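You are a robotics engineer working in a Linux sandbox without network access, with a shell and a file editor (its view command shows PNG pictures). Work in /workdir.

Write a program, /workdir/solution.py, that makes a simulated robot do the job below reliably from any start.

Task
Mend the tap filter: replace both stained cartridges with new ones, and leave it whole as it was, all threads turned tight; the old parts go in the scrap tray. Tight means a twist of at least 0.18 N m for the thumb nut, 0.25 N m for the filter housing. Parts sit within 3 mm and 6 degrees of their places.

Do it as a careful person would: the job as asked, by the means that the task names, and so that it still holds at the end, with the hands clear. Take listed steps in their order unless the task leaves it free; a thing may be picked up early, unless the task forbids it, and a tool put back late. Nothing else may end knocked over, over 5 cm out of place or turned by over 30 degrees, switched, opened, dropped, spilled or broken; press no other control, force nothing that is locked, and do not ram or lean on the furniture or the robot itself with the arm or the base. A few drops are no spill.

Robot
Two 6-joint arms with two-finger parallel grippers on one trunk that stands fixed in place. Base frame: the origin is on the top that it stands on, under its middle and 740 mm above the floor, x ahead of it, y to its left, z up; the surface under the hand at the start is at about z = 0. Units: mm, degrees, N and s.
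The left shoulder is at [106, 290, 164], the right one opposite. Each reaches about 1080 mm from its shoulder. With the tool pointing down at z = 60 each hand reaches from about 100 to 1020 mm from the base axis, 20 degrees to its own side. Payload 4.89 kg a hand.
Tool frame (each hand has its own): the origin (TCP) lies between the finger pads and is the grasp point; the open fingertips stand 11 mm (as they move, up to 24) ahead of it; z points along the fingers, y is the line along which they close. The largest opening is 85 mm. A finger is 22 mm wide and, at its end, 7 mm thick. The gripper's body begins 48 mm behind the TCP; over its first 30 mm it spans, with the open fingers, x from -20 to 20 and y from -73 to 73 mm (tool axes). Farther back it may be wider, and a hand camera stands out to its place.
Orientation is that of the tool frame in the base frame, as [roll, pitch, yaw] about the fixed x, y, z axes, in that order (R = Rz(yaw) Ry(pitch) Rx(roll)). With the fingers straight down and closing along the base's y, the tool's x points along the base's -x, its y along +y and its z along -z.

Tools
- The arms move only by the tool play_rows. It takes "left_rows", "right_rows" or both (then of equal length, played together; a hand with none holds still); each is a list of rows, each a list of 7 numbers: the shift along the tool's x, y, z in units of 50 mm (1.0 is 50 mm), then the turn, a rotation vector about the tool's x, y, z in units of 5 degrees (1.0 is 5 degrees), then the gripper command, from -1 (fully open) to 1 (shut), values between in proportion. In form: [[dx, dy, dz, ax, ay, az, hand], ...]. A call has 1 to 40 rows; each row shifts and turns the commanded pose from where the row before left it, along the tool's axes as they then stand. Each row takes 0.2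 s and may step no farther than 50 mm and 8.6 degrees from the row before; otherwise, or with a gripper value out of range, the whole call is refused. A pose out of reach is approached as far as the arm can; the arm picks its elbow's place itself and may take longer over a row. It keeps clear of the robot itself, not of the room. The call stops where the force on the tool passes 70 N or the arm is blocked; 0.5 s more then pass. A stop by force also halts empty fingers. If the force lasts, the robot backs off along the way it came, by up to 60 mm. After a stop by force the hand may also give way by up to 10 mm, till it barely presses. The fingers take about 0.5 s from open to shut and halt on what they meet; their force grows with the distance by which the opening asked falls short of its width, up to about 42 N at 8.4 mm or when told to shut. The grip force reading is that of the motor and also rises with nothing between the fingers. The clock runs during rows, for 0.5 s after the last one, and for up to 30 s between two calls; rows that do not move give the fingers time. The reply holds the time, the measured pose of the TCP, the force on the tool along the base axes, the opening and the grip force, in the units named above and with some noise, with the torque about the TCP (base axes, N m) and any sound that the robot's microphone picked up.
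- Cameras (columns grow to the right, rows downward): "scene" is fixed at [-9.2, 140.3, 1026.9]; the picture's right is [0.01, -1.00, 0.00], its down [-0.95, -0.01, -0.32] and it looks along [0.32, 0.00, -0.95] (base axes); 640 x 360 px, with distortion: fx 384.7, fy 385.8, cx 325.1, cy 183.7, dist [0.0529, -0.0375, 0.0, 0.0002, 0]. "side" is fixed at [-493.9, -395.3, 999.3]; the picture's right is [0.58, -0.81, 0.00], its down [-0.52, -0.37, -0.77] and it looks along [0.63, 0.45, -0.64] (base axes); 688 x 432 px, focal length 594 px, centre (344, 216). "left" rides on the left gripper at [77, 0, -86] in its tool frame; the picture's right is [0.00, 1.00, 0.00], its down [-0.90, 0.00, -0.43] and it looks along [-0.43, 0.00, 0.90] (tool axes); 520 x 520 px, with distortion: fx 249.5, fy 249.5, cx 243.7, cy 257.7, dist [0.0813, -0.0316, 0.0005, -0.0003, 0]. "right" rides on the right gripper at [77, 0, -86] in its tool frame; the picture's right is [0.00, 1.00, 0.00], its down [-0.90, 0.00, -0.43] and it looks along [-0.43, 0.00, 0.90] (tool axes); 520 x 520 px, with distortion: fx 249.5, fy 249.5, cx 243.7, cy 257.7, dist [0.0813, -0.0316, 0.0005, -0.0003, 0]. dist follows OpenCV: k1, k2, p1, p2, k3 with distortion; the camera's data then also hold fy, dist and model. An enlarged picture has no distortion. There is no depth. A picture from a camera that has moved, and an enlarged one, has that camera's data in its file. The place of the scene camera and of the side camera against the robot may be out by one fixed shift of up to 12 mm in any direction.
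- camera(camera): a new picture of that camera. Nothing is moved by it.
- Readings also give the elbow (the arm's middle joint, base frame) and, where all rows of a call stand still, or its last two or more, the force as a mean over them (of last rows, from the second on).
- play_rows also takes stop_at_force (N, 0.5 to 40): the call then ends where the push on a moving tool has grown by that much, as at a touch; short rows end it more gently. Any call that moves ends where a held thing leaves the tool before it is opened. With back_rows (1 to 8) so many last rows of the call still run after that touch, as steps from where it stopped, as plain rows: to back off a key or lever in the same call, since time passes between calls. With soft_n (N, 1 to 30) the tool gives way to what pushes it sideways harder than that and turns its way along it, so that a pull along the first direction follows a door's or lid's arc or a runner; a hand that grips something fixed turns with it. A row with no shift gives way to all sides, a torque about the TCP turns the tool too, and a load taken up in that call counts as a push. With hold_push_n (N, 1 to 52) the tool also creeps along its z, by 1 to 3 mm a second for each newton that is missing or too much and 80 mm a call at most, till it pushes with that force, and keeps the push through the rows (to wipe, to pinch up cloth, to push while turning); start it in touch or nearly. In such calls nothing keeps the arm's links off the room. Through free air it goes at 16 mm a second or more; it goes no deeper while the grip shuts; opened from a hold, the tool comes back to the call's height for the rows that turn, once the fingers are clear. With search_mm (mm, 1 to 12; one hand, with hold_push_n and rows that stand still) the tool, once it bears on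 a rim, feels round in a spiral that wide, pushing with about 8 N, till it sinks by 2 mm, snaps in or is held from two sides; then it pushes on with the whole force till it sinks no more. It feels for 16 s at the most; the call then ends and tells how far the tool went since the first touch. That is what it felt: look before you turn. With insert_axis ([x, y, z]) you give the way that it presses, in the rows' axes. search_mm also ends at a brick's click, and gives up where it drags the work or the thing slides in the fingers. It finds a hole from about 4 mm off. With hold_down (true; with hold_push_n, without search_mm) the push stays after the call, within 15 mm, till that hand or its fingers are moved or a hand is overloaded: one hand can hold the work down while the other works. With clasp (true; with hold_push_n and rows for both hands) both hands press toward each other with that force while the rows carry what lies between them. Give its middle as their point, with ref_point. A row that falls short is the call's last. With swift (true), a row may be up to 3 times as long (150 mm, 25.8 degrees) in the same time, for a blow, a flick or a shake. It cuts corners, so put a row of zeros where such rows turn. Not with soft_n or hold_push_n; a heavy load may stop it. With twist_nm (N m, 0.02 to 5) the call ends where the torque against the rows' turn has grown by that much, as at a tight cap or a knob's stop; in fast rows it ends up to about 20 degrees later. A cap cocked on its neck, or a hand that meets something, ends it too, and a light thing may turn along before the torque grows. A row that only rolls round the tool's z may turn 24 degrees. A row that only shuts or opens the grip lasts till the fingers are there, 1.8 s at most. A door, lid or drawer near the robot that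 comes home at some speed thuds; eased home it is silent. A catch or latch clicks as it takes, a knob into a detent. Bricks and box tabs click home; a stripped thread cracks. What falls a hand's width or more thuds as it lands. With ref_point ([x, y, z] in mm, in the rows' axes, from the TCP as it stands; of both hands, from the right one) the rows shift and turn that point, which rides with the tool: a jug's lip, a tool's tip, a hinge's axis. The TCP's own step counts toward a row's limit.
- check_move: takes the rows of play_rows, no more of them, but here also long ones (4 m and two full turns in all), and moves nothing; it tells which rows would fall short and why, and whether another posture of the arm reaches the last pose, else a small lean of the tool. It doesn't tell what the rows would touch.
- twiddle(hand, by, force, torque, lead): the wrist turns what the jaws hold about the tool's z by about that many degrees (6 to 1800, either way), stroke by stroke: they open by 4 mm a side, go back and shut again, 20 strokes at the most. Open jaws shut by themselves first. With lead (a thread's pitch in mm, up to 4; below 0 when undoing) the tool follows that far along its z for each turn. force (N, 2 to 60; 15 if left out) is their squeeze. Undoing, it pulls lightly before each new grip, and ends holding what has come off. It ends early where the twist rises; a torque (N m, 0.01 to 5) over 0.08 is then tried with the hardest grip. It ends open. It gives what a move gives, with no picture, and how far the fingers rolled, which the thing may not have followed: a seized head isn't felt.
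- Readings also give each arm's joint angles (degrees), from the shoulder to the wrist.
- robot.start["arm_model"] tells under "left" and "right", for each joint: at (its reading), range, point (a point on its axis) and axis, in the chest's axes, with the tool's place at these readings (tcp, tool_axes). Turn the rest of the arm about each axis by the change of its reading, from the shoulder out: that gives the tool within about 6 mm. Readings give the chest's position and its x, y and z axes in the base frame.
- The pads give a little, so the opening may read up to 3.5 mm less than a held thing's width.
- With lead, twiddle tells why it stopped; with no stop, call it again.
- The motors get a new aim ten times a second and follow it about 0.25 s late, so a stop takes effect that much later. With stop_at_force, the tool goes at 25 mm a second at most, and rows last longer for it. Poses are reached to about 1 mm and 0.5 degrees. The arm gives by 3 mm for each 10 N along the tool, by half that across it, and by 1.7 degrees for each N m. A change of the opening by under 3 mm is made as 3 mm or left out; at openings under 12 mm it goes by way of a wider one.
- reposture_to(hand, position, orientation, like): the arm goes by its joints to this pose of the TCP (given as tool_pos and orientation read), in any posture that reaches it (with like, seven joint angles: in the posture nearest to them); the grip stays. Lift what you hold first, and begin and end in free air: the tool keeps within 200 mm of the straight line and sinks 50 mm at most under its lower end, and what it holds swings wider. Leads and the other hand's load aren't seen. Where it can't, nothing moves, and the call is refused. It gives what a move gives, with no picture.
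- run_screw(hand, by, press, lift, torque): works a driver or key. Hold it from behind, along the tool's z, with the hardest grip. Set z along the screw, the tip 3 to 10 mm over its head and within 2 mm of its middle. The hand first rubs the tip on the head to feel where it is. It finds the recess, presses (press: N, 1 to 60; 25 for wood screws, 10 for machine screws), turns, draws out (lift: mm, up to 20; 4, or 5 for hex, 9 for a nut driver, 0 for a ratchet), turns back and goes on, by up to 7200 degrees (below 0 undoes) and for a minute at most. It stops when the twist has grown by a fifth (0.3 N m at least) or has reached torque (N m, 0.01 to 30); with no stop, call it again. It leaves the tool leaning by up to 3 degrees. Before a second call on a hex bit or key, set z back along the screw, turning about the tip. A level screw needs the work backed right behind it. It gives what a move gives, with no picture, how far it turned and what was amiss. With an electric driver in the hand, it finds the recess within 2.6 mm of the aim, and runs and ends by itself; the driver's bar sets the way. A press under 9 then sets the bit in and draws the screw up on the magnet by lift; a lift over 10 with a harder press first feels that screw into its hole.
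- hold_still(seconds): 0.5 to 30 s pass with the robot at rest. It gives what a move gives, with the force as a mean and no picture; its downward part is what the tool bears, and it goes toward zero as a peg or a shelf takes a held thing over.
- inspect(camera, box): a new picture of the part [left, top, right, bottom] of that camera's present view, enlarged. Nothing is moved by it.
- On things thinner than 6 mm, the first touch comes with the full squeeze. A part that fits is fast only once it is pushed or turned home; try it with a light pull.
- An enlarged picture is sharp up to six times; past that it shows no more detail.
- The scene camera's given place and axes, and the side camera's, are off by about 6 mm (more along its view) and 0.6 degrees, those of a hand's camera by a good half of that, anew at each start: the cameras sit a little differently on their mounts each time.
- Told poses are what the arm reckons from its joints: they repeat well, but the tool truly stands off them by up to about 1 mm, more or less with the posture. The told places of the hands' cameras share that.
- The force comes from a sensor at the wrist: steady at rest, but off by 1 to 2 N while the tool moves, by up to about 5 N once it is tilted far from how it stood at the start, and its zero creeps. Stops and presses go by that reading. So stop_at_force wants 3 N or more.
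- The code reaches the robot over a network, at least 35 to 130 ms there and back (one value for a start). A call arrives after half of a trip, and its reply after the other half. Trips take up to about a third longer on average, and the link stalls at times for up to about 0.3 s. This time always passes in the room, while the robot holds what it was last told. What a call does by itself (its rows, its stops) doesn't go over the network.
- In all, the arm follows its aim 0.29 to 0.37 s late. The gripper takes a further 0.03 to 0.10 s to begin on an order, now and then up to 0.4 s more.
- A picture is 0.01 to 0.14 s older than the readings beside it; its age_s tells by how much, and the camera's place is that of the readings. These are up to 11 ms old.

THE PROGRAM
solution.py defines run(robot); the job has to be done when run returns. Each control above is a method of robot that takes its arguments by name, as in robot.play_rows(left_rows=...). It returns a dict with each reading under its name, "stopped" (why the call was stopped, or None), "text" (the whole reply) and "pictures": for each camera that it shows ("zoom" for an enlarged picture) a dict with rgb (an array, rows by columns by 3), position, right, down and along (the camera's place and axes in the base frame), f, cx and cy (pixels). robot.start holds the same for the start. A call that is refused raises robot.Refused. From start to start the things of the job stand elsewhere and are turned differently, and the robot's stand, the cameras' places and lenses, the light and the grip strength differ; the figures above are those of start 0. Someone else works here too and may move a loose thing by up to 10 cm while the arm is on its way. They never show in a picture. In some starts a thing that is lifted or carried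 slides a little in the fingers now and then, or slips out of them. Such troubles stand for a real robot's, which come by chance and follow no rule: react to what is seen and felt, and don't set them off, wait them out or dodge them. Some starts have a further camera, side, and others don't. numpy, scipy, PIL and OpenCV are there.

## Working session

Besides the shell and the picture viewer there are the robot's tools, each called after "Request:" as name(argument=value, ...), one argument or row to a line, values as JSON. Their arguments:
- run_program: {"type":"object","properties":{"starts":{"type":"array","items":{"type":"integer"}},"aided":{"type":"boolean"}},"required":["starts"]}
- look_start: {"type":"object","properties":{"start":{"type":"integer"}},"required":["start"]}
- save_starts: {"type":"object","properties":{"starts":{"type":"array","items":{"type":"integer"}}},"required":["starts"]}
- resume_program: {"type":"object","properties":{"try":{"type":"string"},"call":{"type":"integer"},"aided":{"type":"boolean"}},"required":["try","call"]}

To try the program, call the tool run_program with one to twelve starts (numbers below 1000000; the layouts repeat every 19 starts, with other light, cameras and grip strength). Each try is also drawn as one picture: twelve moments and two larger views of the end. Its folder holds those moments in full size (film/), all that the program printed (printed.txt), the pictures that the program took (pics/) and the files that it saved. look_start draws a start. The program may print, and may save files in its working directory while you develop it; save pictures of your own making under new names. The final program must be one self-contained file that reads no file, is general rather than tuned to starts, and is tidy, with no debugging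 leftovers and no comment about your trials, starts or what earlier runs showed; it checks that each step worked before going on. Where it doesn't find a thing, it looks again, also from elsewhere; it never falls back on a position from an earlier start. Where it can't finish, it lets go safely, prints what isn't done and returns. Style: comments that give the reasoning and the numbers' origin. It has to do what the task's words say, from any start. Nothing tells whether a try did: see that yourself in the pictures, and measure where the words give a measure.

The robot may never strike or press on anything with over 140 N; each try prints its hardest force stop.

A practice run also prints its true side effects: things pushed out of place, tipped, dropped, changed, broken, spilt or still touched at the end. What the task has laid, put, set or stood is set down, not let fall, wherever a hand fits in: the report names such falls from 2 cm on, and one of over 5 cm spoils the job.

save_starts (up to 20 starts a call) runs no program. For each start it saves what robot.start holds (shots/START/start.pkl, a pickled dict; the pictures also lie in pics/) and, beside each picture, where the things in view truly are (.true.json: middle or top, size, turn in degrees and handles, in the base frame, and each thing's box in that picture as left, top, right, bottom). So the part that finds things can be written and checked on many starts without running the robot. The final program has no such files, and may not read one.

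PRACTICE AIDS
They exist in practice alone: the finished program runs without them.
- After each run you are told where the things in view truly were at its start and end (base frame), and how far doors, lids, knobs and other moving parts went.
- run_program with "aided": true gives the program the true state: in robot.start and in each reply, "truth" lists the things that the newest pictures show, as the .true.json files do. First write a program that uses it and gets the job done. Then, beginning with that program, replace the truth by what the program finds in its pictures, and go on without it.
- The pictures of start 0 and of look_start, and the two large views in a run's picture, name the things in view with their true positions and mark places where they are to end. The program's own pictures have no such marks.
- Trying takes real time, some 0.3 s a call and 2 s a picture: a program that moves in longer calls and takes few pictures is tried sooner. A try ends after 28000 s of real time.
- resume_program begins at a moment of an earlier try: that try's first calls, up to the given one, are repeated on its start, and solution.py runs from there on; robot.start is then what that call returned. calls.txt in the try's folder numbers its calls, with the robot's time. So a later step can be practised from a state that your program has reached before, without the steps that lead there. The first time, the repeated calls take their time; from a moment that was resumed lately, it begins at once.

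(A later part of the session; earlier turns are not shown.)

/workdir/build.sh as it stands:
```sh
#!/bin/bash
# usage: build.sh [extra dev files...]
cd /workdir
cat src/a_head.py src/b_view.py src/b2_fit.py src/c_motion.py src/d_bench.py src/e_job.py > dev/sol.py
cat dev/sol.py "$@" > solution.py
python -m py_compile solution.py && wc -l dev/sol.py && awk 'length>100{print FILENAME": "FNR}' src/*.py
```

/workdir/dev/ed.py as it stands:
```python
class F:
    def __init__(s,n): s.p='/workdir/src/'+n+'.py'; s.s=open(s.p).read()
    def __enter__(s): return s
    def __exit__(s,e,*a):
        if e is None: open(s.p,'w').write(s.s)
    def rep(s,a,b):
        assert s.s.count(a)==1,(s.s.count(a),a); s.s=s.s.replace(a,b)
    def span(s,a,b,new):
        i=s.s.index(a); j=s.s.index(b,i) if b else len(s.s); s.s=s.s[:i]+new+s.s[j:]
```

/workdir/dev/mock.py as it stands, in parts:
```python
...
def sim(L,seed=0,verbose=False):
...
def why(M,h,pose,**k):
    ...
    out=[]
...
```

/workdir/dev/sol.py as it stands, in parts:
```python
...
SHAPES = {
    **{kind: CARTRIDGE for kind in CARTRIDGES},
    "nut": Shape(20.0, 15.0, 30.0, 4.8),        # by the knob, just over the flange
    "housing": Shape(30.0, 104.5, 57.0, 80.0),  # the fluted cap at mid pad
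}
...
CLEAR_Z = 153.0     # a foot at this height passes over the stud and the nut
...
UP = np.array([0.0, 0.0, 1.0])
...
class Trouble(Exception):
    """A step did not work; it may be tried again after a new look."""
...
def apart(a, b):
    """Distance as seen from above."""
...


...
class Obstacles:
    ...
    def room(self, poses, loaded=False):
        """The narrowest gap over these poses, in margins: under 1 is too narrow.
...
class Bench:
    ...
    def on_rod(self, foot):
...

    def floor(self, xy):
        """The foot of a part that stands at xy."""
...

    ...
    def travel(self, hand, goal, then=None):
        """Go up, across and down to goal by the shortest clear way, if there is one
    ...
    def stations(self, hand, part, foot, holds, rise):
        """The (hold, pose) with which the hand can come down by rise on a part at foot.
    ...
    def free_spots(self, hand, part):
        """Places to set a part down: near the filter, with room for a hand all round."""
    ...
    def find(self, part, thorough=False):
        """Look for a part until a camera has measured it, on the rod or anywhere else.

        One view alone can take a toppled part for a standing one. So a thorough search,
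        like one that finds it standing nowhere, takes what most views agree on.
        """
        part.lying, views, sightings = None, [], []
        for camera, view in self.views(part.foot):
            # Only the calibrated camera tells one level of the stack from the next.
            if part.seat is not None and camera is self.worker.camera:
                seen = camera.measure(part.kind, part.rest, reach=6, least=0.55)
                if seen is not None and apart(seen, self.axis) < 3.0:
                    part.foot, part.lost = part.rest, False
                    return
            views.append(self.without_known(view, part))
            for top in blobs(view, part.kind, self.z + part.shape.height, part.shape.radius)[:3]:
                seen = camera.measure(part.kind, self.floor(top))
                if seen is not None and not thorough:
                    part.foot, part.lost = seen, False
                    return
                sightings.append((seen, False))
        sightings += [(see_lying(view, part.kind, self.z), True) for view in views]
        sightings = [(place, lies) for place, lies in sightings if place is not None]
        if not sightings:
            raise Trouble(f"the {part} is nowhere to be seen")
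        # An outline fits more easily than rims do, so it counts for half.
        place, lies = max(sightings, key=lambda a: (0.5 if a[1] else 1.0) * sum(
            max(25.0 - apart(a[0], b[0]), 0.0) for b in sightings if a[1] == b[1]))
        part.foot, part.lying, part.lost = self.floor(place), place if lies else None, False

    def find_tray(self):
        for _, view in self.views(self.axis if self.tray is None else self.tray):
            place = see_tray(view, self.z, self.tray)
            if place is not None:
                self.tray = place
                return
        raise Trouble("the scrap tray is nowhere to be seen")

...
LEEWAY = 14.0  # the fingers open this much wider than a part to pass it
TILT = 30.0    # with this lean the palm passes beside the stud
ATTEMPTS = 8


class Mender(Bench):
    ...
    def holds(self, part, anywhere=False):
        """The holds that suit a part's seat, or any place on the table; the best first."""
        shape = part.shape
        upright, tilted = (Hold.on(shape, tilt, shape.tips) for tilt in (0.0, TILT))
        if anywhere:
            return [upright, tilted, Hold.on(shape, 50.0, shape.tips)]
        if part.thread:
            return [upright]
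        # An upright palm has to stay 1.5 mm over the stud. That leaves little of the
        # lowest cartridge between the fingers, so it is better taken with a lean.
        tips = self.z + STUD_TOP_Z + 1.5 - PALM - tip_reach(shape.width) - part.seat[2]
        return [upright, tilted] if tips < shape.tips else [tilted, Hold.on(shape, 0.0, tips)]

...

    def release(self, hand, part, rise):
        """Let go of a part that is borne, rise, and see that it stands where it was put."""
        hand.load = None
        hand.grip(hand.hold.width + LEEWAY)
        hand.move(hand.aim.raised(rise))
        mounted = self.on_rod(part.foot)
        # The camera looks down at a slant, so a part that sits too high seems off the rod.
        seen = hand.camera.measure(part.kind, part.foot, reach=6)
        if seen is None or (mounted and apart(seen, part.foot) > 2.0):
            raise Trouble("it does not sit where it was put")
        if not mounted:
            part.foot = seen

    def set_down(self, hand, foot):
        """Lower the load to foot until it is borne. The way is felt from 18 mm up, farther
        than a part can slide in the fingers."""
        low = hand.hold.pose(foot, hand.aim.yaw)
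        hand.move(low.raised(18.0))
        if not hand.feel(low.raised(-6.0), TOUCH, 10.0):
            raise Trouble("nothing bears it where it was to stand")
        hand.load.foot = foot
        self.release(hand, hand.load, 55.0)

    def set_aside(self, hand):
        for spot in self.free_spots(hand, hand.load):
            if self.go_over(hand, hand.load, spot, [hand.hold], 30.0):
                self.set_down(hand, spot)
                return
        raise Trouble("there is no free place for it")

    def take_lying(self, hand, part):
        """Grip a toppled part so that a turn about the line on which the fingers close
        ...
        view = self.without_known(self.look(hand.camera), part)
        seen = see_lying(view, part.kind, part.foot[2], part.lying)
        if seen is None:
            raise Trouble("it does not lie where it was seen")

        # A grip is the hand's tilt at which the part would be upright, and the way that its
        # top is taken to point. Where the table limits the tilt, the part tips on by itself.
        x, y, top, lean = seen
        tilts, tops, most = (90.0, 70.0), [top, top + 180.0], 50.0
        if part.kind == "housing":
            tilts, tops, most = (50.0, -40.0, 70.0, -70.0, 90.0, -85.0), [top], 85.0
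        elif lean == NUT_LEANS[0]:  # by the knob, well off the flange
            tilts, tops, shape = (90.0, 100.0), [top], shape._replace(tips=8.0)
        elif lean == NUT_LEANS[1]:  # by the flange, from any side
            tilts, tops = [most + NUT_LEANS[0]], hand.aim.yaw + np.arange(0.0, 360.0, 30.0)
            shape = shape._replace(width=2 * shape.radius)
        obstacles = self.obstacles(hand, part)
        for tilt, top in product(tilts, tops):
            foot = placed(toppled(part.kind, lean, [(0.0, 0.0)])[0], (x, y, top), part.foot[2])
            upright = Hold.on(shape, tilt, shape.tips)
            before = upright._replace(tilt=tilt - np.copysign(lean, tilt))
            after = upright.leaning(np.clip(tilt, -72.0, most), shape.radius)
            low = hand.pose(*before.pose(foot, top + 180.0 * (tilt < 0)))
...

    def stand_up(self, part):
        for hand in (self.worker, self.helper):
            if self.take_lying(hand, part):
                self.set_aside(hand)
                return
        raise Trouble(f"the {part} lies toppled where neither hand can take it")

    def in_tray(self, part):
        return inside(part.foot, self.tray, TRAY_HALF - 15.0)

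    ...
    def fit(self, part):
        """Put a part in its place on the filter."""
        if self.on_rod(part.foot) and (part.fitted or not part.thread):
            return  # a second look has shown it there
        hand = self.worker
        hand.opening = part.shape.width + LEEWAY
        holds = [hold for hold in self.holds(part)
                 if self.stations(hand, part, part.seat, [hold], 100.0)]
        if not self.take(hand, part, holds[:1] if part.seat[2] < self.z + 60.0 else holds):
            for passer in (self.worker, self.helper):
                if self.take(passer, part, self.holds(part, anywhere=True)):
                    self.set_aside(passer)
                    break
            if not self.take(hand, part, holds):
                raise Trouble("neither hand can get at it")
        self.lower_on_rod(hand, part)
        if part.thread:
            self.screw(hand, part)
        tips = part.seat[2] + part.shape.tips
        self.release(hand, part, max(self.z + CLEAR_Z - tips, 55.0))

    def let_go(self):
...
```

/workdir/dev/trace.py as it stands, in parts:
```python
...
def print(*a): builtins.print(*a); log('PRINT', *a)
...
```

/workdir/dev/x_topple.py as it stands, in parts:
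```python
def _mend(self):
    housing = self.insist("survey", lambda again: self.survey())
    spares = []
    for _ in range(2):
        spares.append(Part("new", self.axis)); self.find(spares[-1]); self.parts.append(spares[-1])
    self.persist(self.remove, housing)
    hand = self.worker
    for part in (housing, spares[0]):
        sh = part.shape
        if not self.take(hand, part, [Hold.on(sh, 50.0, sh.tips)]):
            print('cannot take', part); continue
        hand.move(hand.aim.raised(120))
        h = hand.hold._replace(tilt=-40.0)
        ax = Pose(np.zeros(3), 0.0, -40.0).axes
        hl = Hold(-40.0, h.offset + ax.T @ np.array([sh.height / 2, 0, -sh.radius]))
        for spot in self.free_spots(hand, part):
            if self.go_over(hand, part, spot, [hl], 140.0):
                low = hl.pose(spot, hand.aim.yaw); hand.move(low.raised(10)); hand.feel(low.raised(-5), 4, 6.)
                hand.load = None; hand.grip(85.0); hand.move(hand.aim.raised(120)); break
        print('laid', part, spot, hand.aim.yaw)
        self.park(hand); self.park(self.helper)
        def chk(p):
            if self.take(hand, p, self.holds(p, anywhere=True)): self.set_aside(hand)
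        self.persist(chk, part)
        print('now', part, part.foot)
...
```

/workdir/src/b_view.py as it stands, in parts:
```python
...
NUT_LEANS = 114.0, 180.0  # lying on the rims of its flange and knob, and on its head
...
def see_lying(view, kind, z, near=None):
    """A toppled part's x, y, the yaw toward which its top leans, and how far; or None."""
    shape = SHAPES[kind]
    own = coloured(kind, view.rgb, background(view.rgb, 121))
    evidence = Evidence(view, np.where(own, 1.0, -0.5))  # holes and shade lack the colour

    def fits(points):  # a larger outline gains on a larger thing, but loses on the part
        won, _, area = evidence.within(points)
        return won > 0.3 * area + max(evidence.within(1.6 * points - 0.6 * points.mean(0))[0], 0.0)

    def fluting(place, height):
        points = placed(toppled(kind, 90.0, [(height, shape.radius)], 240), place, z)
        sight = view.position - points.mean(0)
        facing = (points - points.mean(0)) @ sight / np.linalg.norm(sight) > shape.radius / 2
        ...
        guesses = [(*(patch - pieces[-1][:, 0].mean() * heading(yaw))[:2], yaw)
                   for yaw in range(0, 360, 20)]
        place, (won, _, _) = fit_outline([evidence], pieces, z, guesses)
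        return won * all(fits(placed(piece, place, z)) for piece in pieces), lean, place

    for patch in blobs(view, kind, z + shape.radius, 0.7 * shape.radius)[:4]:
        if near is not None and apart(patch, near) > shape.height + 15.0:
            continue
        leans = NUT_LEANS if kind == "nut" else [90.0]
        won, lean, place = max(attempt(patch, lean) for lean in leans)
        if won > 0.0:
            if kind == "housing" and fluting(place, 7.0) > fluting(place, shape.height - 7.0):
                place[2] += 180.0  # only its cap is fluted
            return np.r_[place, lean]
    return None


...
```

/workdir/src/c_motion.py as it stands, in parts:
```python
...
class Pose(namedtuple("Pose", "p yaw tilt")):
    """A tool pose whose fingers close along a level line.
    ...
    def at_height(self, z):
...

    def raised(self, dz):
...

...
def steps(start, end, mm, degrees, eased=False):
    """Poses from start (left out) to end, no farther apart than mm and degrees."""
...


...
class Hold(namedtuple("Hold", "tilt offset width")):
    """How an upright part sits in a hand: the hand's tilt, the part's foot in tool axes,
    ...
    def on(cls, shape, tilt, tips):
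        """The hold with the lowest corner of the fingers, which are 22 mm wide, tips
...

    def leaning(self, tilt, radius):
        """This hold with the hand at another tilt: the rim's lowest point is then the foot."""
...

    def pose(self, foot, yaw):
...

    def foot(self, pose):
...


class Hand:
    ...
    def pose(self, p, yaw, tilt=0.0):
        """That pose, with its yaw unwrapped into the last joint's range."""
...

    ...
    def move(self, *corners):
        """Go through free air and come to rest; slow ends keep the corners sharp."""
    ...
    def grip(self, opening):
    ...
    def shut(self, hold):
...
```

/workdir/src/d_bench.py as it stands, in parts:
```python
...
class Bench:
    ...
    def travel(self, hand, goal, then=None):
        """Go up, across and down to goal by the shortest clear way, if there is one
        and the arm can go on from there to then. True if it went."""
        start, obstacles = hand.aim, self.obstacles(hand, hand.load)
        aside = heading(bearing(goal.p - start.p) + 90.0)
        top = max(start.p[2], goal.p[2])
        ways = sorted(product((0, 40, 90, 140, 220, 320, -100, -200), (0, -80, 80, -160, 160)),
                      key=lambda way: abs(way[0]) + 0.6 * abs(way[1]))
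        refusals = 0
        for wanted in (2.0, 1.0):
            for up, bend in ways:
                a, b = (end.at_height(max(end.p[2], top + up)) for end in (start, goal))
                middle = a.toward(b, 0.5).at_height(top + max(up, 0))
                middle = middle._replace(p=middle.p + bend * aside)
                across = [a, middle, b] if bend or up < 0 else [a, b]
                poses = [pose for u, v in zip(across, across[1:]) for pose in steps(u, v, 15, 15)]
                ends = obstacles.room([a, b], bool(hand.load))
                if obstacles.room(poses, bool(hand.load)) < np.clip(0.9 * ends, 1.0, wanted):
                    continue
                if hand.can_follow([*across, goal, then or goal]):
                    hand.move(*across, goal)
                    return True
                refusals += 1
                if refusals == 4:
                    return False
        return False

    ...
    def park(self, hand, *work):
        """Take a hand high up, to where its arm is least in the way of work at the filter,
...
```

```bash
cd /workdir; for s in 1 9 14; do echo == $s; sed -n '/PRINT laid/,$p' runs/028_start$s/out.txt | awk '/stand_up|PRINT|take /{on=1} / find /{on=0} on' | grep -v "let_go\|20.00 ->\|tray" | cut -c1-150 | head -34; done
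```

```text
== 1
  265.6  PRINT laid nut [415.1  23.1  -0.5] 265.6817664127034
  272.6  travel  right ([ 510.3 -160.   400. ] y195 t0) -> True  
  272.6  take  right nut [hold0,hold30,hold50]
  279.3   travel  right ([415.1  23.1  72.9] y195 t0) -> True  
  279.3   measure right nut [415.1  23.1  -0.5] -> None d=[  1.9 -16.3   0. ] q=0.23 face=1.00 ways=2 held=False call=162 
  279.3  PRINT Trouble with the nut: it is not where it was last seen
  287.5  take  right nut [hold0,hold30,hold50]
  292.3   travel  right ([413.9   2.5  72.9] y195 t0) -> True  
  292.3   measure right nut [413.9   2.5  -0.5] -> None d=[3.2 2.1 0. ] q=0.32 face=1.00 ways=2 held=False call=175 
  292.3  PRINT Trouble with the nut: it is not where it was last seen
  385.6  stand_up  nut
  396.1   travel  right ([411.8   3.3 193.9] y195 t0) -> True  
  399.5   travel  right ([408.5   0.4 198.3] y195 t-16) -> True  
  404.4   feel right ([408.5   0.4  28.3] y195 t-16) 5.00 -> False  [409.3  -0.2  28.3]
  409.4   set_aside  right
  416.9    travel  right ([414.2  12.   56.5] y85 t50) -> True  
  421.6    feel right ([414.2  12.   20.5] y85 t50) 4.00 10.00 -> True  [413.7  11.6  28.2]
  426.0    measure right nut [415.1  23.1  -0.5] -> None d=[3.3 4.6 0. ] q=0.39 face=0.96 ways=2 held=False call=296 
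  426.0  PRINT Trouble with the nut: it does not sit where it was put
  511.7  take  right nut [hold0,hold30,hold50]
  518.9   travel  right ([414.3  35.1  72.9] y325 t0) -> True  
  518.9   measure right nut [414.3  35.1  -0.5] -> None d=[-10.3  -2.9   0. ] q=0.27 face=1.00 ways=2 held=False call=397 
  518.9  PRINT Trouble with the nut: it is not where it was last seen
  608.5  stand_up  nut
  619.8   travel  right ([413.6  29.9 193.9] y195 t0) -> True  
  623.1   travel  right ([409.6  26.1 198.3] y195 t-16) -> True  
  629.2   feel right ([409.6  26.1  28.3] y195 t-16) 5.00 -> False  [409.9  26.7  28.8]
  630.7  PRINT Trouble with the nut: the fingers shut to 14.8 mm, which is not its width
  723.2  stand_up  nut
  733.1   travel  right ([403.7  34.  193.9] y195 t0) -> True  
  739.5   travel  right ([ 465.7 -311.3  400. ] y176 t0) -> True  
  746.0   travel  left ([403.7  34.  193.9] y180 t0) -> True  
  746.0  PRINT Trouble with the nut: the nut lies toppled where neither hand can take it
  843.6  stand_up  nut
== 9
  276.7  PRINT laid nut [310.  280.   -2.2] 346.42211236229593
  286.0  travel  right ([ 510.3 -159.9  400. ] y195 t0) -> True  
  358.2  take  right nut [hold0,hold30,hold50]
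  364.4   travel  right ([277.8 238.9  71.2] y109 t0) -> True  
  364.4   measure right nut [277.8 238.9  -2.2] -> None d=[ 1.6 -3.8  0. ] q=0.31 face=0.92 ways=2 held=False call=237 
  364.4  PRINT Trouble with the nut: it is not where it was last seen
  458.4  stand_up  nut
  469.9   travel  right ([278.9 241.2 192.2] y195 t0) -> True  
  476.0   travel  right ([275.5 235.9 196.6] y225 t-16) -> True  
  481.1   feel right ([275.5 235.9  26.6] y225 t-16) 5.00 -> False  [275.6 235.8  27.1]
  485.9   set_aside  right
  485.9    travel  right ([302.1 272.1  54.8] y405 t50) -> False  
  491.6    travel  right ([321.1 281.   54.8] y185 t50) -> True  
  496.3    feel right ([321.1 281.   18.8] y185 t50) 4.00 10.00 -> True  [320.9 281.3  27.2]
  499.9    measure right nut [310.  280.   -2.2] -> None d=[-4.4  3.3  0. ] q=0.29 face=1.00 ways=2 held=False call=351 
  499.9  PRINT Trouble with the nut: it does not sit where it was put
  604.9  stand_up  nut
  617.0   travel  right ([303.6 287.5 192.2] y195 t0) -> True  
  624.2   travel  right ([ 510.3 -159.9  400. ] y195 t0) -> True  
  630.6   travel  left ([303.6 287.5 192.2] y195 t0) -> True  
  630.6    CHECK left hand would fall short: row 4 (row 4: the arm would meet the robot's body; short by 53.0 mm and 0.0 degrees; another posture of t
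  630.6    CHECK left hand would fall short: row 4 (row 4: the arm would meet the robot's body; short by 53.0 mm and 0.0 degrees; another posture of t
  630.6    CHECK left hand would fall short: row 5 (row 5: the arm would meet the robot's body; short by 53.0 mm and 0.0 degrees; another posture of t
  630.6    CHECK left hand would fall short: row 5 (row 5: the arm would meet the robot's body; short by 53.0 mm and 0.0 degrees; another posture of t
  630.6   travel  left ([287.3 287.6 193.8] y200 t-14) -> False  
  630.6  PRINT Trouble with the nut: the nut lies toppled where neither hand can take it
  734.1  stand_up  nut
  743.1   travel  left ([580.  420.1 400. ] y195 t0) -> True  
  750.2   travel  right ([304.1 289.2 192.2] y195 t0) -> True  
  757.4   travel  right ([ 510.3 -159.9  400. ] y195 t0) -> True  
  763.8   travel  left ([304.1 289.2 192.2] y195 t0) -> True  
  763.8    CHECK left hand would fall short: row 4 (row 4: the arm would meet the robot's body; short by 56.0 mm and 0.0 degrees; another posture of t
  763.8    CHECK left hand would fall short: row 4 (row 4: the arm would meet the robot's body; short by 56.0 mm and 0.0 degrees; another posture of t
  763.8    CHECK left hand would fall short: row 5 (row 5: the arm would meet the robot's body; short by 56.0 mm and 0.0 degrees; another posture of t
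== 14
  263.1  PRINT laid nut [286.  218.5  -6.8] 328.7664987882572
  271.3  travel  right ([ 510.2 -159.9  400. ] y195 t0) -> True  
  271.3  take  right nut [hold0,hold30,hold50]
  278.7   travel  right ([286.  218.5  66.6] y195 t0) -> True  
  278.7   measure right nut [286.  218.5  -6.8] -> None d=[-2.1 -0.7  0. ] q=0.23 face=1.00 ways=2 held=False call=164 
  278.7  PRINT Trouble with the nut: it is not where it was last seen
  368.8  stand_up  nut
  379.8   travel  right ([279.3 216.2 187.6] y195 t0) -> True  
  384.1   travel  right ([275.6 215.5 192. ] y195 t-16) -> True  
  389.1   feel right ([275.6 215.5  22. ] y195 t-16) 5.00 -> False  [275.5 215.6  22.5]
  393.4   set_aside  right
  399.6    travel  right ([296.1 213.8  50.2] y155 t50) -> True  
  405.1    feel right ([296.1 213.8  14.2] y155 t50) 4.00 10.00 -> True  [295.8 214.   22.1]
  408.4    measure right nut [286.  218.5  -6.8] -> None d=[-0.4  4.3  0. ] q=0.33 face=0.94 ways=2 held=False call=282 
  408.4  PRINT Trouble with the nut: it does not sit where it was put
  493.9  stand_up  nut
  505.5   travel  right ([282.5 223.2 187.6] y195 t0) -> True  
  510.1   travel  right ([268.6 227.8 189.2] y163 t-14) -> True  
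  515.0   feel right ([268.6 227.8  19.2] y163 t-14) 5.00 -> False  [269.  227.7  18.7]
  520.2   set_aside  right
  526.0    travel  right ([283.3 219.3  58.2] y163 t50) -> True  
  531.7    feel right ([283.3 219.3  22.2] y163 t50) 4.00 10.00 -> True  [283.8 219.6  28.5]
  536.0    measure right nut [286.  218.5  -6.8] -> [287.6 218.2  -6.8] d=[ 1.6 -0.3  0. ] q=0.82 face=1.00 ways=2 held=False call=400 
  536.0  take  right nut [hold0,hold30,hold50]
  540.1   travel  right ([287.6 218.2  66.6] y163 t0) -> True  
  540.1   measure right nut [287.6 218.2  -6.8] -> [287.5 218.1  -6.8] d=[-0.1 -0.2  0. ] q=0.88 face=1.00 ways=2 held=False call=403 
  545.3   feel right ([287.5 218.1  21.4] y163 t0) 5.00 -> False  [287.1 218.   21.7]
  545.3   measure right nut [287.5 218.1  -6.8] -> [287.3 218.1  -6.8] d=[-0.2  0.1  0. ] q=0.89 face=1.00 ways=2 held=True call=407 
  548.5  set_aside  right
  551.3   travel  right ([286.  218.5  51.4] y163 t0) -> True  
  557.2   feel right ([286.  218.5  15.4] y163 t0) 4.00 10.00 -> True  [286.4 218.6  22.2]
  560.5   measure right nut [286.  218.5  -6.8] -> [286.7 218.3  -6.8] d=[ 0.7 -0.2  0. ] q=0.94 face=1.00 ways=2 held=False call=417 
  560.5  PRINT now nut [286.7 218.3  -6.8]
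  560.5  take  right nut [hold50]
```

```bash
cd /workdir/dev; cat > /tmp/e8.py <<'EOF'
from ed import F
with F('b_view') as f:
    f.rep('''    """A toppled part's x, y, the yaw toward which its top leans, and how far; or None."""
    shape = SHAPES[kind]
''','''    """A toppled part's x, y, the yaw toward which its top leans, and how far; or None.
    near is what an earlier look gave."""
    shape = SHAPES[kind]
    leans = near[3:] if near is not None else NUT_LEANS if kind == "nut" else [90.0]
''')
    f.rep('''        leans = NUT_LEANS if kind == "nut" else [90.0]
        won, lean''','''        won, lean''')
with F('d_bench') as f:
    f.span("                if seen is not None and not thorough:","    def find_tray",'''                if seen is not None and not thorough:
                    part.foot, part.lost = seen, False
                    return
                if seen is not None:
                    sightings.append(np.r_[seen[:2], 0.0, 0.0])  # x, y, yaw and lean
        lying = (see_lying(view, part.kind, self.z) for view in views)
        sightings += [seen for seen in lying if seen is not None]
        if not sightings:
            raise Trouble(f"the {part} is nowhere to be seen")
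        # An outline fits more easily than rims do, so it counts for half.
        best = max(sightings, key=lambda a: (0.5 if a[3] else 1.0) * sum(
            max(25.0 - apart(a, b), 0.0) for b in sightings if a[3] == b[3]))
        part.foot, part.lying, part.lost = self.floor(best), best if best[3] else None, False

''')
with F('e_job') as f:
    f.rep('''TILT = 30.0    # with this lean the palm passes beside the stud
''','''TILT = 30.0    # with this lean the palm passes beside the stud
FLAT = 50.0    # the hand leans no farther than this with its fingertips at the table
''')
    f.rep("Hold.on(shape, 50.0, shape.tips)]","Hold.on(shape, FLAT, shape.tips)]")
    f.rep("[top, top + 180.0], 50.0","[top, top + 180.0], FLAT")
    f.rep("[most + NUT_LEANS[0]], hand","[FLAT + NUT_LEANS[0]], hand")
    f.span("    def stand_up(self","    def in_tray",'''    def change_to_knob(self, hand, nut):
        """Lay a nut that is held by its flange on its side, and take it anew by its knob.
        The open fingers keep it from rolling off while the hand swings back."""
        knob, obstacles = Hold.on(nut.shape, 95.0, 7.0), self.obstacles(hand, nut)
        lying = knob._replace(tilt=knob.tilt - NUT_LEANS[0])
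        for spot in self.free_spots(hand, nut):
            for _, low in self.stations(hand, nut, spot, [hand.hold], 30.0):
                back = lying.pose(spot + UP * nut.shape.radius, low.yaw)
                if (obstacles.room(steps(low, back, 15.0, 15.0)) >= 1.0
                        and self.travel(hand, low.raised(30.0), then=back)):
                    self.lower(hand, spot)
                    hand.load = None
                    hand.grip(hand.hold.width + 8.0)
                    hand.move(back)
                    hand.shut(knob.leaning(FLAT, nut.shape.radius))
                    hand.load = nut
                    hand.move(back.raised(30.0))
                    return
        raise Trouble("there is no room to turn it over")

    def stand_up(self, part):
        for hand in (self.worker, self.helper):
            if self.take_lying(hand, part):
                if hand.hold.width > part.shape.width:
                    self.change_to_knob(hand, part)
                self.set_aside(hand)
                return
        raise Trouble(f"the {part} lies toppled where neither hand can take it")

''')
    f.rep('''    def set_down(self, hand, foot):
''','''    def lower(self, hand, foot):
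''')
    f.rep('''        hand.load.foot = foot
        self.release(hand, hand.load, 55.0)
''','''        hand.load.foot = foot
''')
    f.rep('''                self.set_down(hand, spot)
                return
''','''                self.lower(hand, spot)
                self.release(hand, hand.load)
                return
''')
    f.rep('''                    self.set_down(hand, spot)
''','''                    self.lower(hand, spot)
                    self.release(hand, part)
''')
    f.rep('''    def release(self, hand, part, rise):
        """Let go of a part that is borne, rise, and see that it stands where it was put."""
        hand.load = None
        hand.grip(hand.hold.width + LEEWAY)
        hand.move(hand.aim.raised(rise))
        mounted = self.on_rod(part.foot)
''','''    def release(self, hand, part):
        """Let go of a part that is borne, rise, and see that it stands where it was put."""
        mounted = self.on_rod(part.foot)
        off_rod = self.z + CLEAR_Z - part.foot[2] - part.shape.tips if mounted else 0.0
        hand.load = None
        hand.grip(hand.hold.width + LEEWAY)
        hand.move(hand.aim.raised(max(off_rod, 55.0)))
''')
    f.rep('''        tips = part.seat[2] + part.shape.tips
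        self.release(hand, part, max(self.z + CLEAR_Z - tips, 55.0))
''','''        self.release(hand, part)
''')
EOF
PYTHONPATH=. python /tmp/e8.py; cd ..; ./build.sh dev/x_nut.py dev/trace.py
```

```text
1726 dev/sol.py
```

Request:
run_program(
  starts=[1,9,13,16],
  aided=true,
)

```text
start 1: the program ran to its end; ended at 404 s after 241 calls; force stops 0; side effects: none; picture: runs/029_start1/film.png
truly, at the start (base frame, mm): bowl seal middle [314.0, 100.0, 37.0], turned -98.0 degrees; sediment cartridge middle [111.0, -89.0, 8.0], turned 46.0 degrees; carbon cartridge middle [314.0, 100.0, 75.0], turned -98.0 degrees; sediment cartridge middle [219.0, 170.0, 8.0], turned 42.0 degrees; resin cartridge middle [314.0, 100.0, 109.0], turned -98.0 degrees; filter housing middle [314.0, 100.0, 91.0], turned -98.0 degrees; stained cartridge middle [314.0, 100.0, 58.0], turned -98.0 degrees; stained cartridge middle [314.0, 100.0, 92.0], turned -98.0 degrees; scrap top [292.0, -127.0, 3.0], turned -95.0 degrees; leaflet middle [594.0, -5.0, 132.0], turned -108.0 degrees; scrap tray middle [292.0, -127.0, 13.0], turned -95.0 degrees
truly, at the end (base frame, mm): bowl seal middle [314.0, 100.0, 37.0], turned -98.0 degrees; sediment cartridge middle [111.0, -89.0, 8.0], turned 46.0 degrees; carbon cartridge middle [314.0, 100.0, 75.0], turned -98.0 degrees; sediment cartridge middle [219.0, 170.0, 8.0], turned 42.0 degrees; resin cartridge middle [314.0, 100.0, 109.0], turned -98.0 degrees; thumb nut middle [414.0, 22.0, 7.0], turned 88.0 degrees; filter housing middle [430.0, 203.0, 51.0], turned 86.0 degrees; stained cartridge middle [314.0, 100.0, 58.0], turned -98.0 degrees; stained cartridge middle [314.0, 100.0, 92.0], turned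 -98.0 degrees; scrap top [292.0, -127.0, 3.0], turned -95.0 degrees; leaflet middle [594.0, -5.0, 132.0], turned -108.0 degrees; scrap tray middle [292.0, -127.0, 13.0], turned -95.0 degrees
laid nut [415.1  23.1  -0.5] 265.6790240254452
now nut [415.1  23.9  -0.5]
laid nut [415.1  23.1  -0.5] 265.06682420666505
Trouble with the nut: stopped in row 10 (right hand): the held thing left the tool; the commanded pose is now the measured one
now nut [414.7  23.1  -0.5]
Not done: open the filter; take the stained cartridges out; stack the cartridges; tighten the nut; tighten the housing; see the old cartridges lie in the tray.

start 9: the program ran to its end; ended at 535 s after 321 calls; force stops 0; side effects: none; picture: runs/029_start9/film.png
truly, at the start (base frame, mm): bowl seal middle [350.0, 158.0, 37.0], turned -90.0 degrees; sediment cartridge middle [176.0, -105.0, 7.0], turned 156.0 degrees; carbon cartridge middle [350.0, 158.0, 74.0], turned -90.0 degrees; sediment cartridge middle [216.0, 116.0, 7.0], turned -136.0 degrees; resin cartridge middle [350.0, 158.0, 108.0], turned -90.0 degrees; filter housing middle [350.0, 158.0, 91.0], turned -90.0 degrees; stained cartridge middle [350.0, 158.0, 57.0], turned -90.0 degrees; stained cartridge middle [350.0, 158.0, 91.0], turned -90.0 degrees; scrap top [396.0, -63.0, 3.0], turned 153.0 degrees; leaflet middle [671.0, 219.0, 131.0], turned -83.0 degrees; scrap tray middle [396.0, -63.0, 13.0], turned 153.0 degrees
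truly, at the end (base frame, mm): bowl seal middle [350.0, 158.0, 37.0], turned -90.0 degrees; sediment cartridge middle [176.0, -105.0, 7.0], turned 156.0 degrees; carbon cartridge middle [350.0, 158.0, 74.0], turned -90.0 degrees; sediment cartridge middle [216.0, 116.0, 7.0], turned -136.0 degrees; resin cartridge middle [350.0, 158.0, 108.0], turned -90.0 degrees; thumb nut middle [410.0, 271.0, 6.0], turned -139.0 degrees; filter housing middle [471.0, 82.0, 51.0], turned 83.0 degrees; stained cartridge middle [350.0, 158.0, 57.0], turned -90.0 degrees; stained cartridge middle [350.0, 158.0, 91.0], turned -90.0 degrees; scrap top [396.0, -63.0, 3.0], turned 153.0 degrees; leaflet middle [671.0, 219.0, 131.0], turned -83.0 degrees; scrap tray middle [396.0, -63.0, 13.0], turned 153.0 degrees
laid nut [310.  280.   -2.2] 346.41659170912817
now nut [409.7 270.4  -2.2]
laid nut [410.  270.   -2.2] 315.06682420666505
now nut [410.5 270.2  -2.2]
Not done: open the filter; take the stained cartridges out; stack the cartridges; tighten the nut; tighten the housing; see the old cartridges lie in the tray.

start 13: the program ran to its end; ended at 512 s after 369 calls; force stops 0; side effects: none; picture: runs/029_start13/film.png
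truly, at the start (base frame, mm): sediment cartridge middle [-11.0, -126.0, -1.0], turned -7.0 degrees; carbon cartridge middle [101.0, -118.0, 66.0], turned 121.0 degrees; sediment cartridge middle [209.0, -62.0, -1.0], turned -21.0 degrees; resin cartridge middle [101.0, -118.0, 100.0], turned 121.0 degrees; filter housing middle [101.0, -118.0, 82.0], turned 121.0 degrees; stained cartridge middle [101.0, -118.0, 49.0], turned 121.0 degrees; stained cartridge middle [101.0, -118.0, 83.0], turned 121.0 degrees; scrap top [215.0, 169.0, -6.0], turned 149.0 degrees; scrap tray middle [215.0, 169.0, 4.0], turned 149.0 degrees
truly, at the end (base frame, mm): bowl seal middle [101.0, -118.0, 28.0], turned 121.0 degrees; sediment cartridge middle [-11.0, -126.0, -1.0], turned -7.0 degrees; carbon cartridge middle [101.0, -118.0, 66.0], turned 121.0 degrees; sediment cartridge middle [208.0, -67.0, -1.0], turned -26.0 degrees; resin cartridge middle [101.0, -118.0, 100.0], turned 121.0 degrees; thumb nut middle [223.0, -29.0, -2.0], turned 155.0 degrees; filter housing middle [289.0, -180.0, 42.0], turned -45.0 degrees; stained cartridge middle [101.0, -118.0, 49.0], turned 121.0 degrees; stained cartridge middle [101.0, -118.0, 83.0], turned 121.0 degrees; scrap top [215.0, 169.0, -6.0], turned 149.0 degrees; scrap tray middle [215.0, 169.0, 4.0], turned 149.0 degrees; leaflet middle [-167.0, -177.0, 123.0], turned 124.0 degrees
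laid nut [205.   26.   -9.9] 263.72995392667934
Trouble with the nut: it is not where it was last seen
now nut [204.5  25.7  -9.9]
laid nut [205.   26.   -9.9] 269.9331757933349
Stopped: the left hand cannot get out of the way.
Not done: open the filter; take the stained cartridges out; stack the cartridges; tighten the nut; tighten the housing; see the old cartridges lie in the tray.

start 16: the program ran to its end; ended at 526 s after 358 calls; force stops 0; side effects: none; picture: runs/029_start16/film.png
truly, at the start (base frame, mm): bowl seal middle [212.0, 96.0, 32.0], turned -103.0 degrees; sediment cartridge middle [291.0, 32.0, 2.0], turned -84.0 degrees; carbon cartridge middle [212.0, 96.0, 69.0], turned -103.0 degrees; sediment cartridge middle [81.0, -40.0, 2.0], turned -21.0 degrees; resin cartridge middle [212.0, 96.0, 103.0], turned -103.0 degrees; filter housing middle [212.0, 96.0, 86.0], turned -103.0 degrees; stained cartridge middle [212.0, 96.0, 52.0], turned -103.0 degrees; stained cartridge middle [212.0, 96.0, 86.0], turned -103.0 degrees; scrap top [230.0, -95.0, -2.0], turned -94.0 degrees; leaflet middle [461.0, -69.0, 127.0], turned -98.0 degrees; scrap tray middle [230.0, -95.0, 8.0], turned -94.0 degrees
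truly, at the end (base frame, mm): bowl seal middle [212.0, 96.0, 32.0], turned -103.0 degrees; sediment cartridge middle [291.0, 32.0, 2.0], turned -84.0 degrees; carbon cartridge middle [212.0, 96.0, 69.0], turned -103.0 degrees; sediment cartridge middle [81.0, -40.0, 2.0], turned -21.0 degrees; resin cartridge middle [212.0, 96.0, 103.0], turned -103.0 degrees; thumb nut middle [336.0, 168.0, 1.0], turned -6.0 degrees; filter housing middle [350.0, -396.0, 46.0], turned 0.0 degrees; stained cartridge middle [212.0, 96.0, 52.0], turned -103.0 degrees; stained cartridge middle [212.0, 96.0, 86.0], turned -103.0 degrees; scrap top [230.0, -95.0, -2.0], turned -94.0 degrees; leaflet middle [461.0, -69.0, 127.0], turned -98.0 degrees; scrap tray middle [230.0, -95.0, 8.0], turned -94.0 degrees
laid nut [ 106.4 -149.7   -6.2] 184.17531354752032
Trouble with the nut: it is not where it was last seen
now nut [283.8 200.7  -6.2]
laid nut [321.7 141.9  -6.2] 85.06682420666507
Stopped: the right hand cannot get out of the way.
Not done: open the filter; take the stained cartridges out; stack the cartridges; tighten the nut; tighten the housing; see the old cartridges lie in the tray.
```

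```bash
cd /workdir; for s in 1 9 13 16; do echo == $s; sed -n '/PRINT laid/,$p' runs/029_start$s/out.txt | grep -E "PRINT|stand_up|feel.*t-|find" | cut -c1-110; done; for s in 13 16; do tail -9 runs/029_start$s/out.txt | grep -v PRINT | cut -c1-120;  grep -B2 "PRINT laid" runs/029_start$s/out.txt | tail -3| cut -c1-120; done; sed -n '/remove  housing/,/remove  nut/p' runs/029_start16/out.txt | cut -c1-100 | tail -6; grep -h -A2 -m1 "set_aside" runs/027_start*/out.txt | grep -o "travel.*" | cut -c1-60
```

```text
== 1
  268.0  PRINT laid nut [415.1  23.1  -0.5] 265.6790240254452
  275.1  find  nut
  303.3  PRINT now nut [415.1  23.9  -0.5]
  336.5  PRINT laid nut [415.1  23.1  -0.5] 265.06682420666505
  343.4  find  nut
  360.9  PRINT Trouble with the nut: stopped in row 10 (right hand): the held thing left the tool; the command
  369.3  find  nut
  395.6  PRINT now nut [414.7  23.1  -0.5]
  403.6  PRINT Not done: open the filter; take the stained cartridges out; stack the cartridges; tighten the n
== 9
  279.2  PRINT laid nut [310.  280.   -2.2] 346.41659170912817
  288.6  find  nut
  323.9  PRINT now nut [409.7 270.4  -2.2]
  353.8  PRINT laid nut [410.  270.   -2.2] 315.06682420666505
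  361.9  find  nut
  437.0  stand_up  nut
  460.6   feel right ([457.6 239.6  26.6] y255 t-16) 5.00 -> False  [458.  239.5  26.8]
  527.0  PRINT now nut [410.5 270.2  -2.2]
  534.9  PRINT Not done: open the filter; take the stained cartridges out; stack the cartridges; tighten the n
== 13
  273.3  PRINT laid nut [205.   26.   -9.9] 263.72995392667934
  289.3  PRINT Trouble with the nut: it is not where it was last seen
  297.6  find  nut
  385.7  stand_up  nut
  406.1   feel left ([191.5  19.1  18.9] y150 t-16) 5.00 -> False  [191.8  18.9  18.4]
  471.4  PRINT now nut [204.5  25.7  -9.9]
  502.8  PRINT laid nut [205.   26.   -9.9] 269.9331757933349
  502.8  PRINT Stopped: the left hand cannot get out of the way.
  511.0   feel left ([205.   -4.1 188.1] y270 t-60) 20.00 -> False  [204.9  -4.2 187.7]
  512.1  PRINT Not done: open the filter; take the stained cartridges out; stack the cartridges; tighten the n
== 16
  280.3  PRINT laid nut [ 106.4 -149.7   -6.2] 184.17531354752032
  287.7  find  nut
  305.3  PRINT Trouble with the nut: it is not where it was last seen
  313.6  find  nut
  398.0  stand_up  nut
  418.3   feel right ([  34.3 -117.1   22.6] y195 t-16) 5.00 -> False  [  34.9 -116.8   22.6]
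  485.1  PRINT now nut [283.8 200.7  -6.2]
  521.4  PRINT laid nut [321.7 141.9  -6.2] 85.06682420666507
  521.4  PRINT Stopped: the right hand cannot get out of the way.
  525.1   feel right ([324.3 171.9 191.8] y85 t-60) 20.00 -> False  [323.7 170.4 191.5]
  526.2  PRINT Not done: open the filter; take the stained cartridges out; stack the cartridges; tighten the n
  502.8   CHECK left hand would fall short: row 1, 2, 3, 4, 5, 6, 7 (row 1: the arm would meet the other arm; short by 3
  502.8   CHECK left hand would fall short: row 1, 2, 3, 4, 5, 6, 7 (row 1: the arm would meet the other arm; short by 7
  502.8  travel  left ([194.4 -82.3 400. ] y120 t0) -> False  
  502.8  travel  left ([205.   -4.1 400. ] y270 t-60) -> False  
  502.8  let_go 
  511.0   feel left ([205.   -4.1 188.1] y270 t-60) 20.00 -> False  [204.9  -4.2 187.7]
  512.1  END cpu 17.992399806
  486.1  travel  left ([182.   45.3 125.1] y140 t-60) -> False  
  494.6  travel  left ([205.   -4.1 125.1] y270 t-60) -> True  
  502.8  PRINT laid nut [205.   26.   -9.9] 269.9331757933349
  521.4  travel  right ([319.8  30.3 400. ] y225 t0) -> False  
  521.4  travel  right ([324.3 171.9 400. ] y85 t-60) -> False  
  521.4  travel  right ([168.5 -14.3 400. ] y236 t0) -> False  
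  521.4  travel  right ([194.4  82.3 400. ] y240 t0) -> False  
  521.4  let_go 
  525.1   feel right ([324.3 171.9 191.8] y85 t-60) 20.00 -> False  [323.7 170.4 191.5]
  526.2  END cpu 19.47705065
  507.0  travel  right ([313.9 171.  128.8] y105 t-60) -> False  
  515.5  travel  right ([324.3 171.9 128.8] y85 t-60) -> True  
  521.4  PRINT laid nut [321.7 141.9  -6.2] 85.06682420666507
  109.1   set_aside  right
  116.5    travel  right ([ 350.6 -395.8  123.5] y314 t0) -> True  
  121.2    feel right ([ 350.6 -395.8   87.5] y314 t0) 4.00 10.00 -> True  [ 350.4 -396.5   93.8]
  124.8    measure right housing [ 350.6 -395.8   -6.2] -> [ 349.3 -395.6   -6.2] d=[-1.3  0.2  0. ]
  124.8  tray [230.  -91.8  85.4]
  124.8  remove  nut
travel  right ([322.  301.  120.5] y395 t0) -> True  
travel  right ([452.8  16.8 122.1] y375 t0) -> True  
travel  left ([ 289.  -179.5  128. ] y274 t0) -> True  
travel  right ([405.8  39.5 120. ] y379 t0) -> True  
travel  right ([221.2  51.  125.1] y393 t0) -> True  
travel  right ([ 348.8 -392.8  119.6] y314 t0) -> True  
travel  right ([379.9 402.  124.6] y393 t0) -> False  
travel  right ([379.9 402.  124.6] y373 t0) -> False  
travel  right ([ 452.9 -202.9  120.1] y350 t0) -> True  
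travel  right ([ 488.  -128.7  127.1] y354 t0) -> True  
travel  right ([431.6 212.6 125.3] y386 t0) -> True  
travel  right ([321.  246.4 125.3] y395 t0) -> True  
travel  right ([371.4 327.3 127.1] y391 t0) -> True  
```

```bash
cd /workdir/dev; sed -i 's/product((0, 40, 90, 140, 220, 320, -100, -200), (0, -80, 80, -160, 160))/product((0, 40, 90, 140, 220, 320, -100, -200, -400), (0, -80, 80, -160, 160))/' ../src/d_bench.py; cd ..; ./build.sh; cd dev; grep -h "travel  left" ../runs/029_start16/out.txt | tail -1;  grep -h "travel  right" ../runs/029_start13/out.txt | tail -1; grep -c "521.4 *CHECK" ../runs/029_start16/out.txt; grep "521.4 *CHECK" ../runs/029_start16/out.txt | head -3;  cat > t41.py <<'EOF'
from mock import *
for L,name,p,yaw in ((16,'right',(324.3,171.9,168.8),85),(13,'left',(205,-4.1,165),270)):
    r,M=sim(L)
    h=M.worker; assert h.name==name
    h.aim=Pose(np.array(p),yaw,-60.); h.opening=85.
    ob=M.obstacles(h); print(M.helper.aim.p,[round(float(ob.room([h.aim.at_height(z)])),1) for z in (p[2],200,300,400)]); why(M,h,h.aim); why(M,h,h.aim.at_height(200))
    try: M.park(h); print('parked',h.aim)
    except Trouble as t: print(t)
EOF
OMP_NUM_THREADS=1 python t41.py
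```

```text
1726 dev/sol.py
src/d_bench.py: 130
  488.9   travel  left ([562.1 285.4 400. ] y180 t0) -> True  
   15.7  travel  right ([ 168.5 -825.7  400. ] y86 t0) -> True  
0
[465. 311. 400.] [-inf, -inf, -inf, -inf]
right [324. 172. 169.] 85 ['robot -28 [429. 273. 374.  62.]']
right [324. 172. 200.] 85 ['robot -35 [429. 273. 406.  62.]']
the right hand cannot get out of the way
[ 169. -826.  400.] [4.7, 4.0, 2.2, 0.4]
left [205.  -4. 165.] 270 []
left [205.  -4. 200.] 270 []
parked Pose(p=array([427.,  52., 400.]), yaw=np.float64(149.93317579333493), tilt=0.0)
```

```bash
cd /workdir/dev; cat > /tmp/e9.py <<'EOF'
from ed import F
with F('d_bench') as f:
    f.rep('''        ways = sorted(product((0, 40, 90, 140, 220, 320, -100, -200, -400), (0, -80, 80, -160, 160)),
                      key=lambda way: abs(way[0]) + 0.6 * abs(way[1]))
''','''        ups = 0, 40, 90, 140, 220, 320, -100, -200, -400  # below 0, the way slopes
        ways = sorted(product(ups, (0, -80, 80, -160, 160)),
                      key=lambda way: abs(way[0]) + 0.6 * abs(way[1]))
''')
EOF
PYTHONPATH=. python /tmp/e9.py; sed -i 's/np.array(\[sh.height \/ 2, 0, -sh.radius\]))/np.array([sh.height \/ 2, 0, -sh.radius]), sh.width)/' x_topple.py; cd ..; ./build.sh dev/x_topple.py dev/trace.py
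```

```text
1727 dev/sol.py
```

Request:
run_program(
  starts=[7,10,15],
  aided=true,
)

```text
start 7: the program ran to its end; ended at 524 s after 406 calls; force stops 0; side effects: none; picture: runs/030_start7/film.png
truly, at the start (base frame, mm): bowl seal middle [321.0, 85.0, 36.0], turned -99.0 degrees; sediment cartridge middle [91.0, 59.0, 6.0], turned 8.0 degrees; carbon cartridge middle [321.0, 85.0, 73.0], turned -99.0 degrees; sediment cartridge middle [212.0, 162.0, 6.0], turned -87.0 degrees; resin cartridge middle [321.0, 85.0, 107.0], turned -99.0 degrees; filter housing middle [321.0, 85.0, 90.0], turned -99.0 degrees; stained cartridge middle [321.0, 85.0, 56.0], turned -99.0 degrees; stained cartridge middle [321.0, 85.0, 90.0], turned -99.0 degrees; scrap top [343.0, -107.0, 2.0], turned -77.0 degrees; leaflet middle [645.0, 116.0, 130.0], turned -115.0 degrees; scrap tray middle [343.0, -107.0, 12.0], turned -77.0 degrees
truly, at the end (base frame, mm): 
laid housing [ 166.1 -132.7   -2.5] 364.07006598899693
now housing [ 166.  -132.5   -2.5]
laid new cartridge [192.8  75.9  -2.5] 282.3683169881832
now new cartridge [192.9  76.5  -2.5]
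Not done: open the filter; take the stained cartridges out; stack the cartridges; tighten the nut; tighten the housing; see the old cartridges lie in the tray.

start 10: the program ran to its end; ended at 614 s after 435 calls; force stops 0; side effects: none; picture: runs/030_start10/film.png
truly, at the start (base frame, mm): bowl seal middle [243.0, 116.0, 33.0], turned -77.0 degrees; sediment cartridge middle [158.0, 6.0, 4.0], turned 83.0 degrees; carbon cartridge middle [243.0, 116.0, 71.0], turned -77.0 degrees; sediment cartridge middle [100.0, 123.0, 4.0], turned -102.0 degrees; resin cartridge middle [243.0, 116.0, 105.0], turned -77.0 degrees; filter housing middle [243.0, 116.0, 88.0], turned -77.0 degrees; stained cartridge middle [243.0, 116.0, 54.0], turned -77.0 degrees; stained cartridge middle [243.0, 116.0, 88.0], turned -77.0 degrees; scrap top [324.0, -90.0, -1.0], turned -84.0 degrees; leaflet middle [541.0, 272.0, 128.0], turned -85.0 degrees; scrap tray middle [324.0, -90.0, 9.0], turned -84.0 degrees
truly, at the end (base frame, mm): bowl seal middle [243.0, 116.0, 33.0], turned -77.0 degrees; sediment cartridge middle [366.0, 78.0, 4.0], turned -54.0 degrees; carbon cartridge middle [243.0, 116.0, 71.0], turned -77.0 degrees; sediment cartridge middle [100.0, 123.0, 4.0], turned -102.0 degrees; resin cartridge middle [243.0, 116.0, 105.0], turned -77.0 degrees; thumb nut middle [243.0, 116.0, 121.0], turned -77.0 degrees; filter housing middle [151.0, -141.0, 48.0], turned 80.0 degrees; stained cartridge middle [243.0, 116.0, 54.0], turned -77.0 degrees; stained cartridge middle [243.0, 116.0, 88.0], turned -77.0 degrees; scrap top [324.0, -90.0, -1.0], turned -84.0 degrees; scrap tray middle [324.0, -90.0, 9.0], turned -84.0 degrees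; leaflet middle [541.0, 272.0, 128.0], turned -85.0 degrees
Trouble with the housing: stopped in row 12 (right hand): the held thing left the tool; the commanded pose is now the measured one
laid housing [ 152.  -140.6   -4.8] 332.4178660210382
now housing [ 150.8 -141.5   -4.8]
laid new cartridge [365.6  77.5  -4.8] 91.32463831755956
now new cartridge [365.6  77.4  -4.8]
Not done: open the filter; take the stained cartridges out; stack the cartridges; tighten the nut; tighten the housing; see the old cartridges lie in the tray.

start 15: the program ran to its end; ended at 572 s after 414 calls; force stops 0; side effects: none; picture: runs/030_start15/film.png
truly, at the start (base frame, mm): bowl seal middle [295.0, 204.0, 30.0], turned -81.0 degrees; sediment cartridge middle [86.0, 11.0, 0.0], turned 165.0 degrees; carbon cartridge middle [295.0, 204.0, 67.0], turned -81.0 degrees; sediment cartridge middle [384.0, 70.0, 0.0], turned 65.0 degrees; resin cartridge middle [295.0, 204.0, 101.0], turned -81.0 degrees; filter housing middle [295.0, 204.0, 84.0], turned -81.0 degrees; stained cartridge middle [295.0, 204.0, 50.0], turned -81.0 degrees; stained cartridge middle [295.0, 204.0, 84.0], turned -81.0 degrees; scrap top [445.0, -59.0, -4.0], turned -48.0 degrees; leaflet middle [553.0, 331.0, 124.0], turned -94.0 degrees; scrap tray middle [445.0, -59.0, 6.0], turned -48.0 degrees
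truly, at the end (base frame, mm): bowl seal middle [295.0, 204.0, 30.0], turned -81.0 degrees; sediment cartridge middle [86.0, 11.0, 0.0], turned 165.0 degrees; carbon cartridge middle [295.0, 204.0, 67.0], turned -81.0 degrees; sediment cartridge middle [368.0, 311.0, 0.0], turned 83.0 degrees; resin cartridge middle [295.0, 204.0, 101.0], turned -81.0 degrees; thumb nut middle [295.0, 204.0, 117.0], turned -81.0 degrees; filter housing middle [154.0, 140.0, 44.0], turned 118.0 degrees; stained cartridge middle [295.0, 204.0, 50.0], turned -81.0 degrees; stained cartridge middle [295.0, 204.0, 84.0], turned -81.0 degrees; scrap top [445.0, -59.0, -4.0], turned -48.0 degrees; leaflet middle [553.0, 331.0, 124.0], turned -94.0 degrees; scrap tray middle [445.0, -59.0, 6.0], turned -48.0 degrees
laid housing [154.6 140.8  -8.5] 332.75012741265755
now housing [154.2 140.5  -8.5]
laid new cartridge [368.3 310.5  -8.5] 292.17219700583587
now new cartridge [368.5 310.9  -8.5]
Not done: open the filter; take the stained cartridges out; stack the cartridges; tighten the nut; tighten the housing; see the old cartridges lie in the tray.
```

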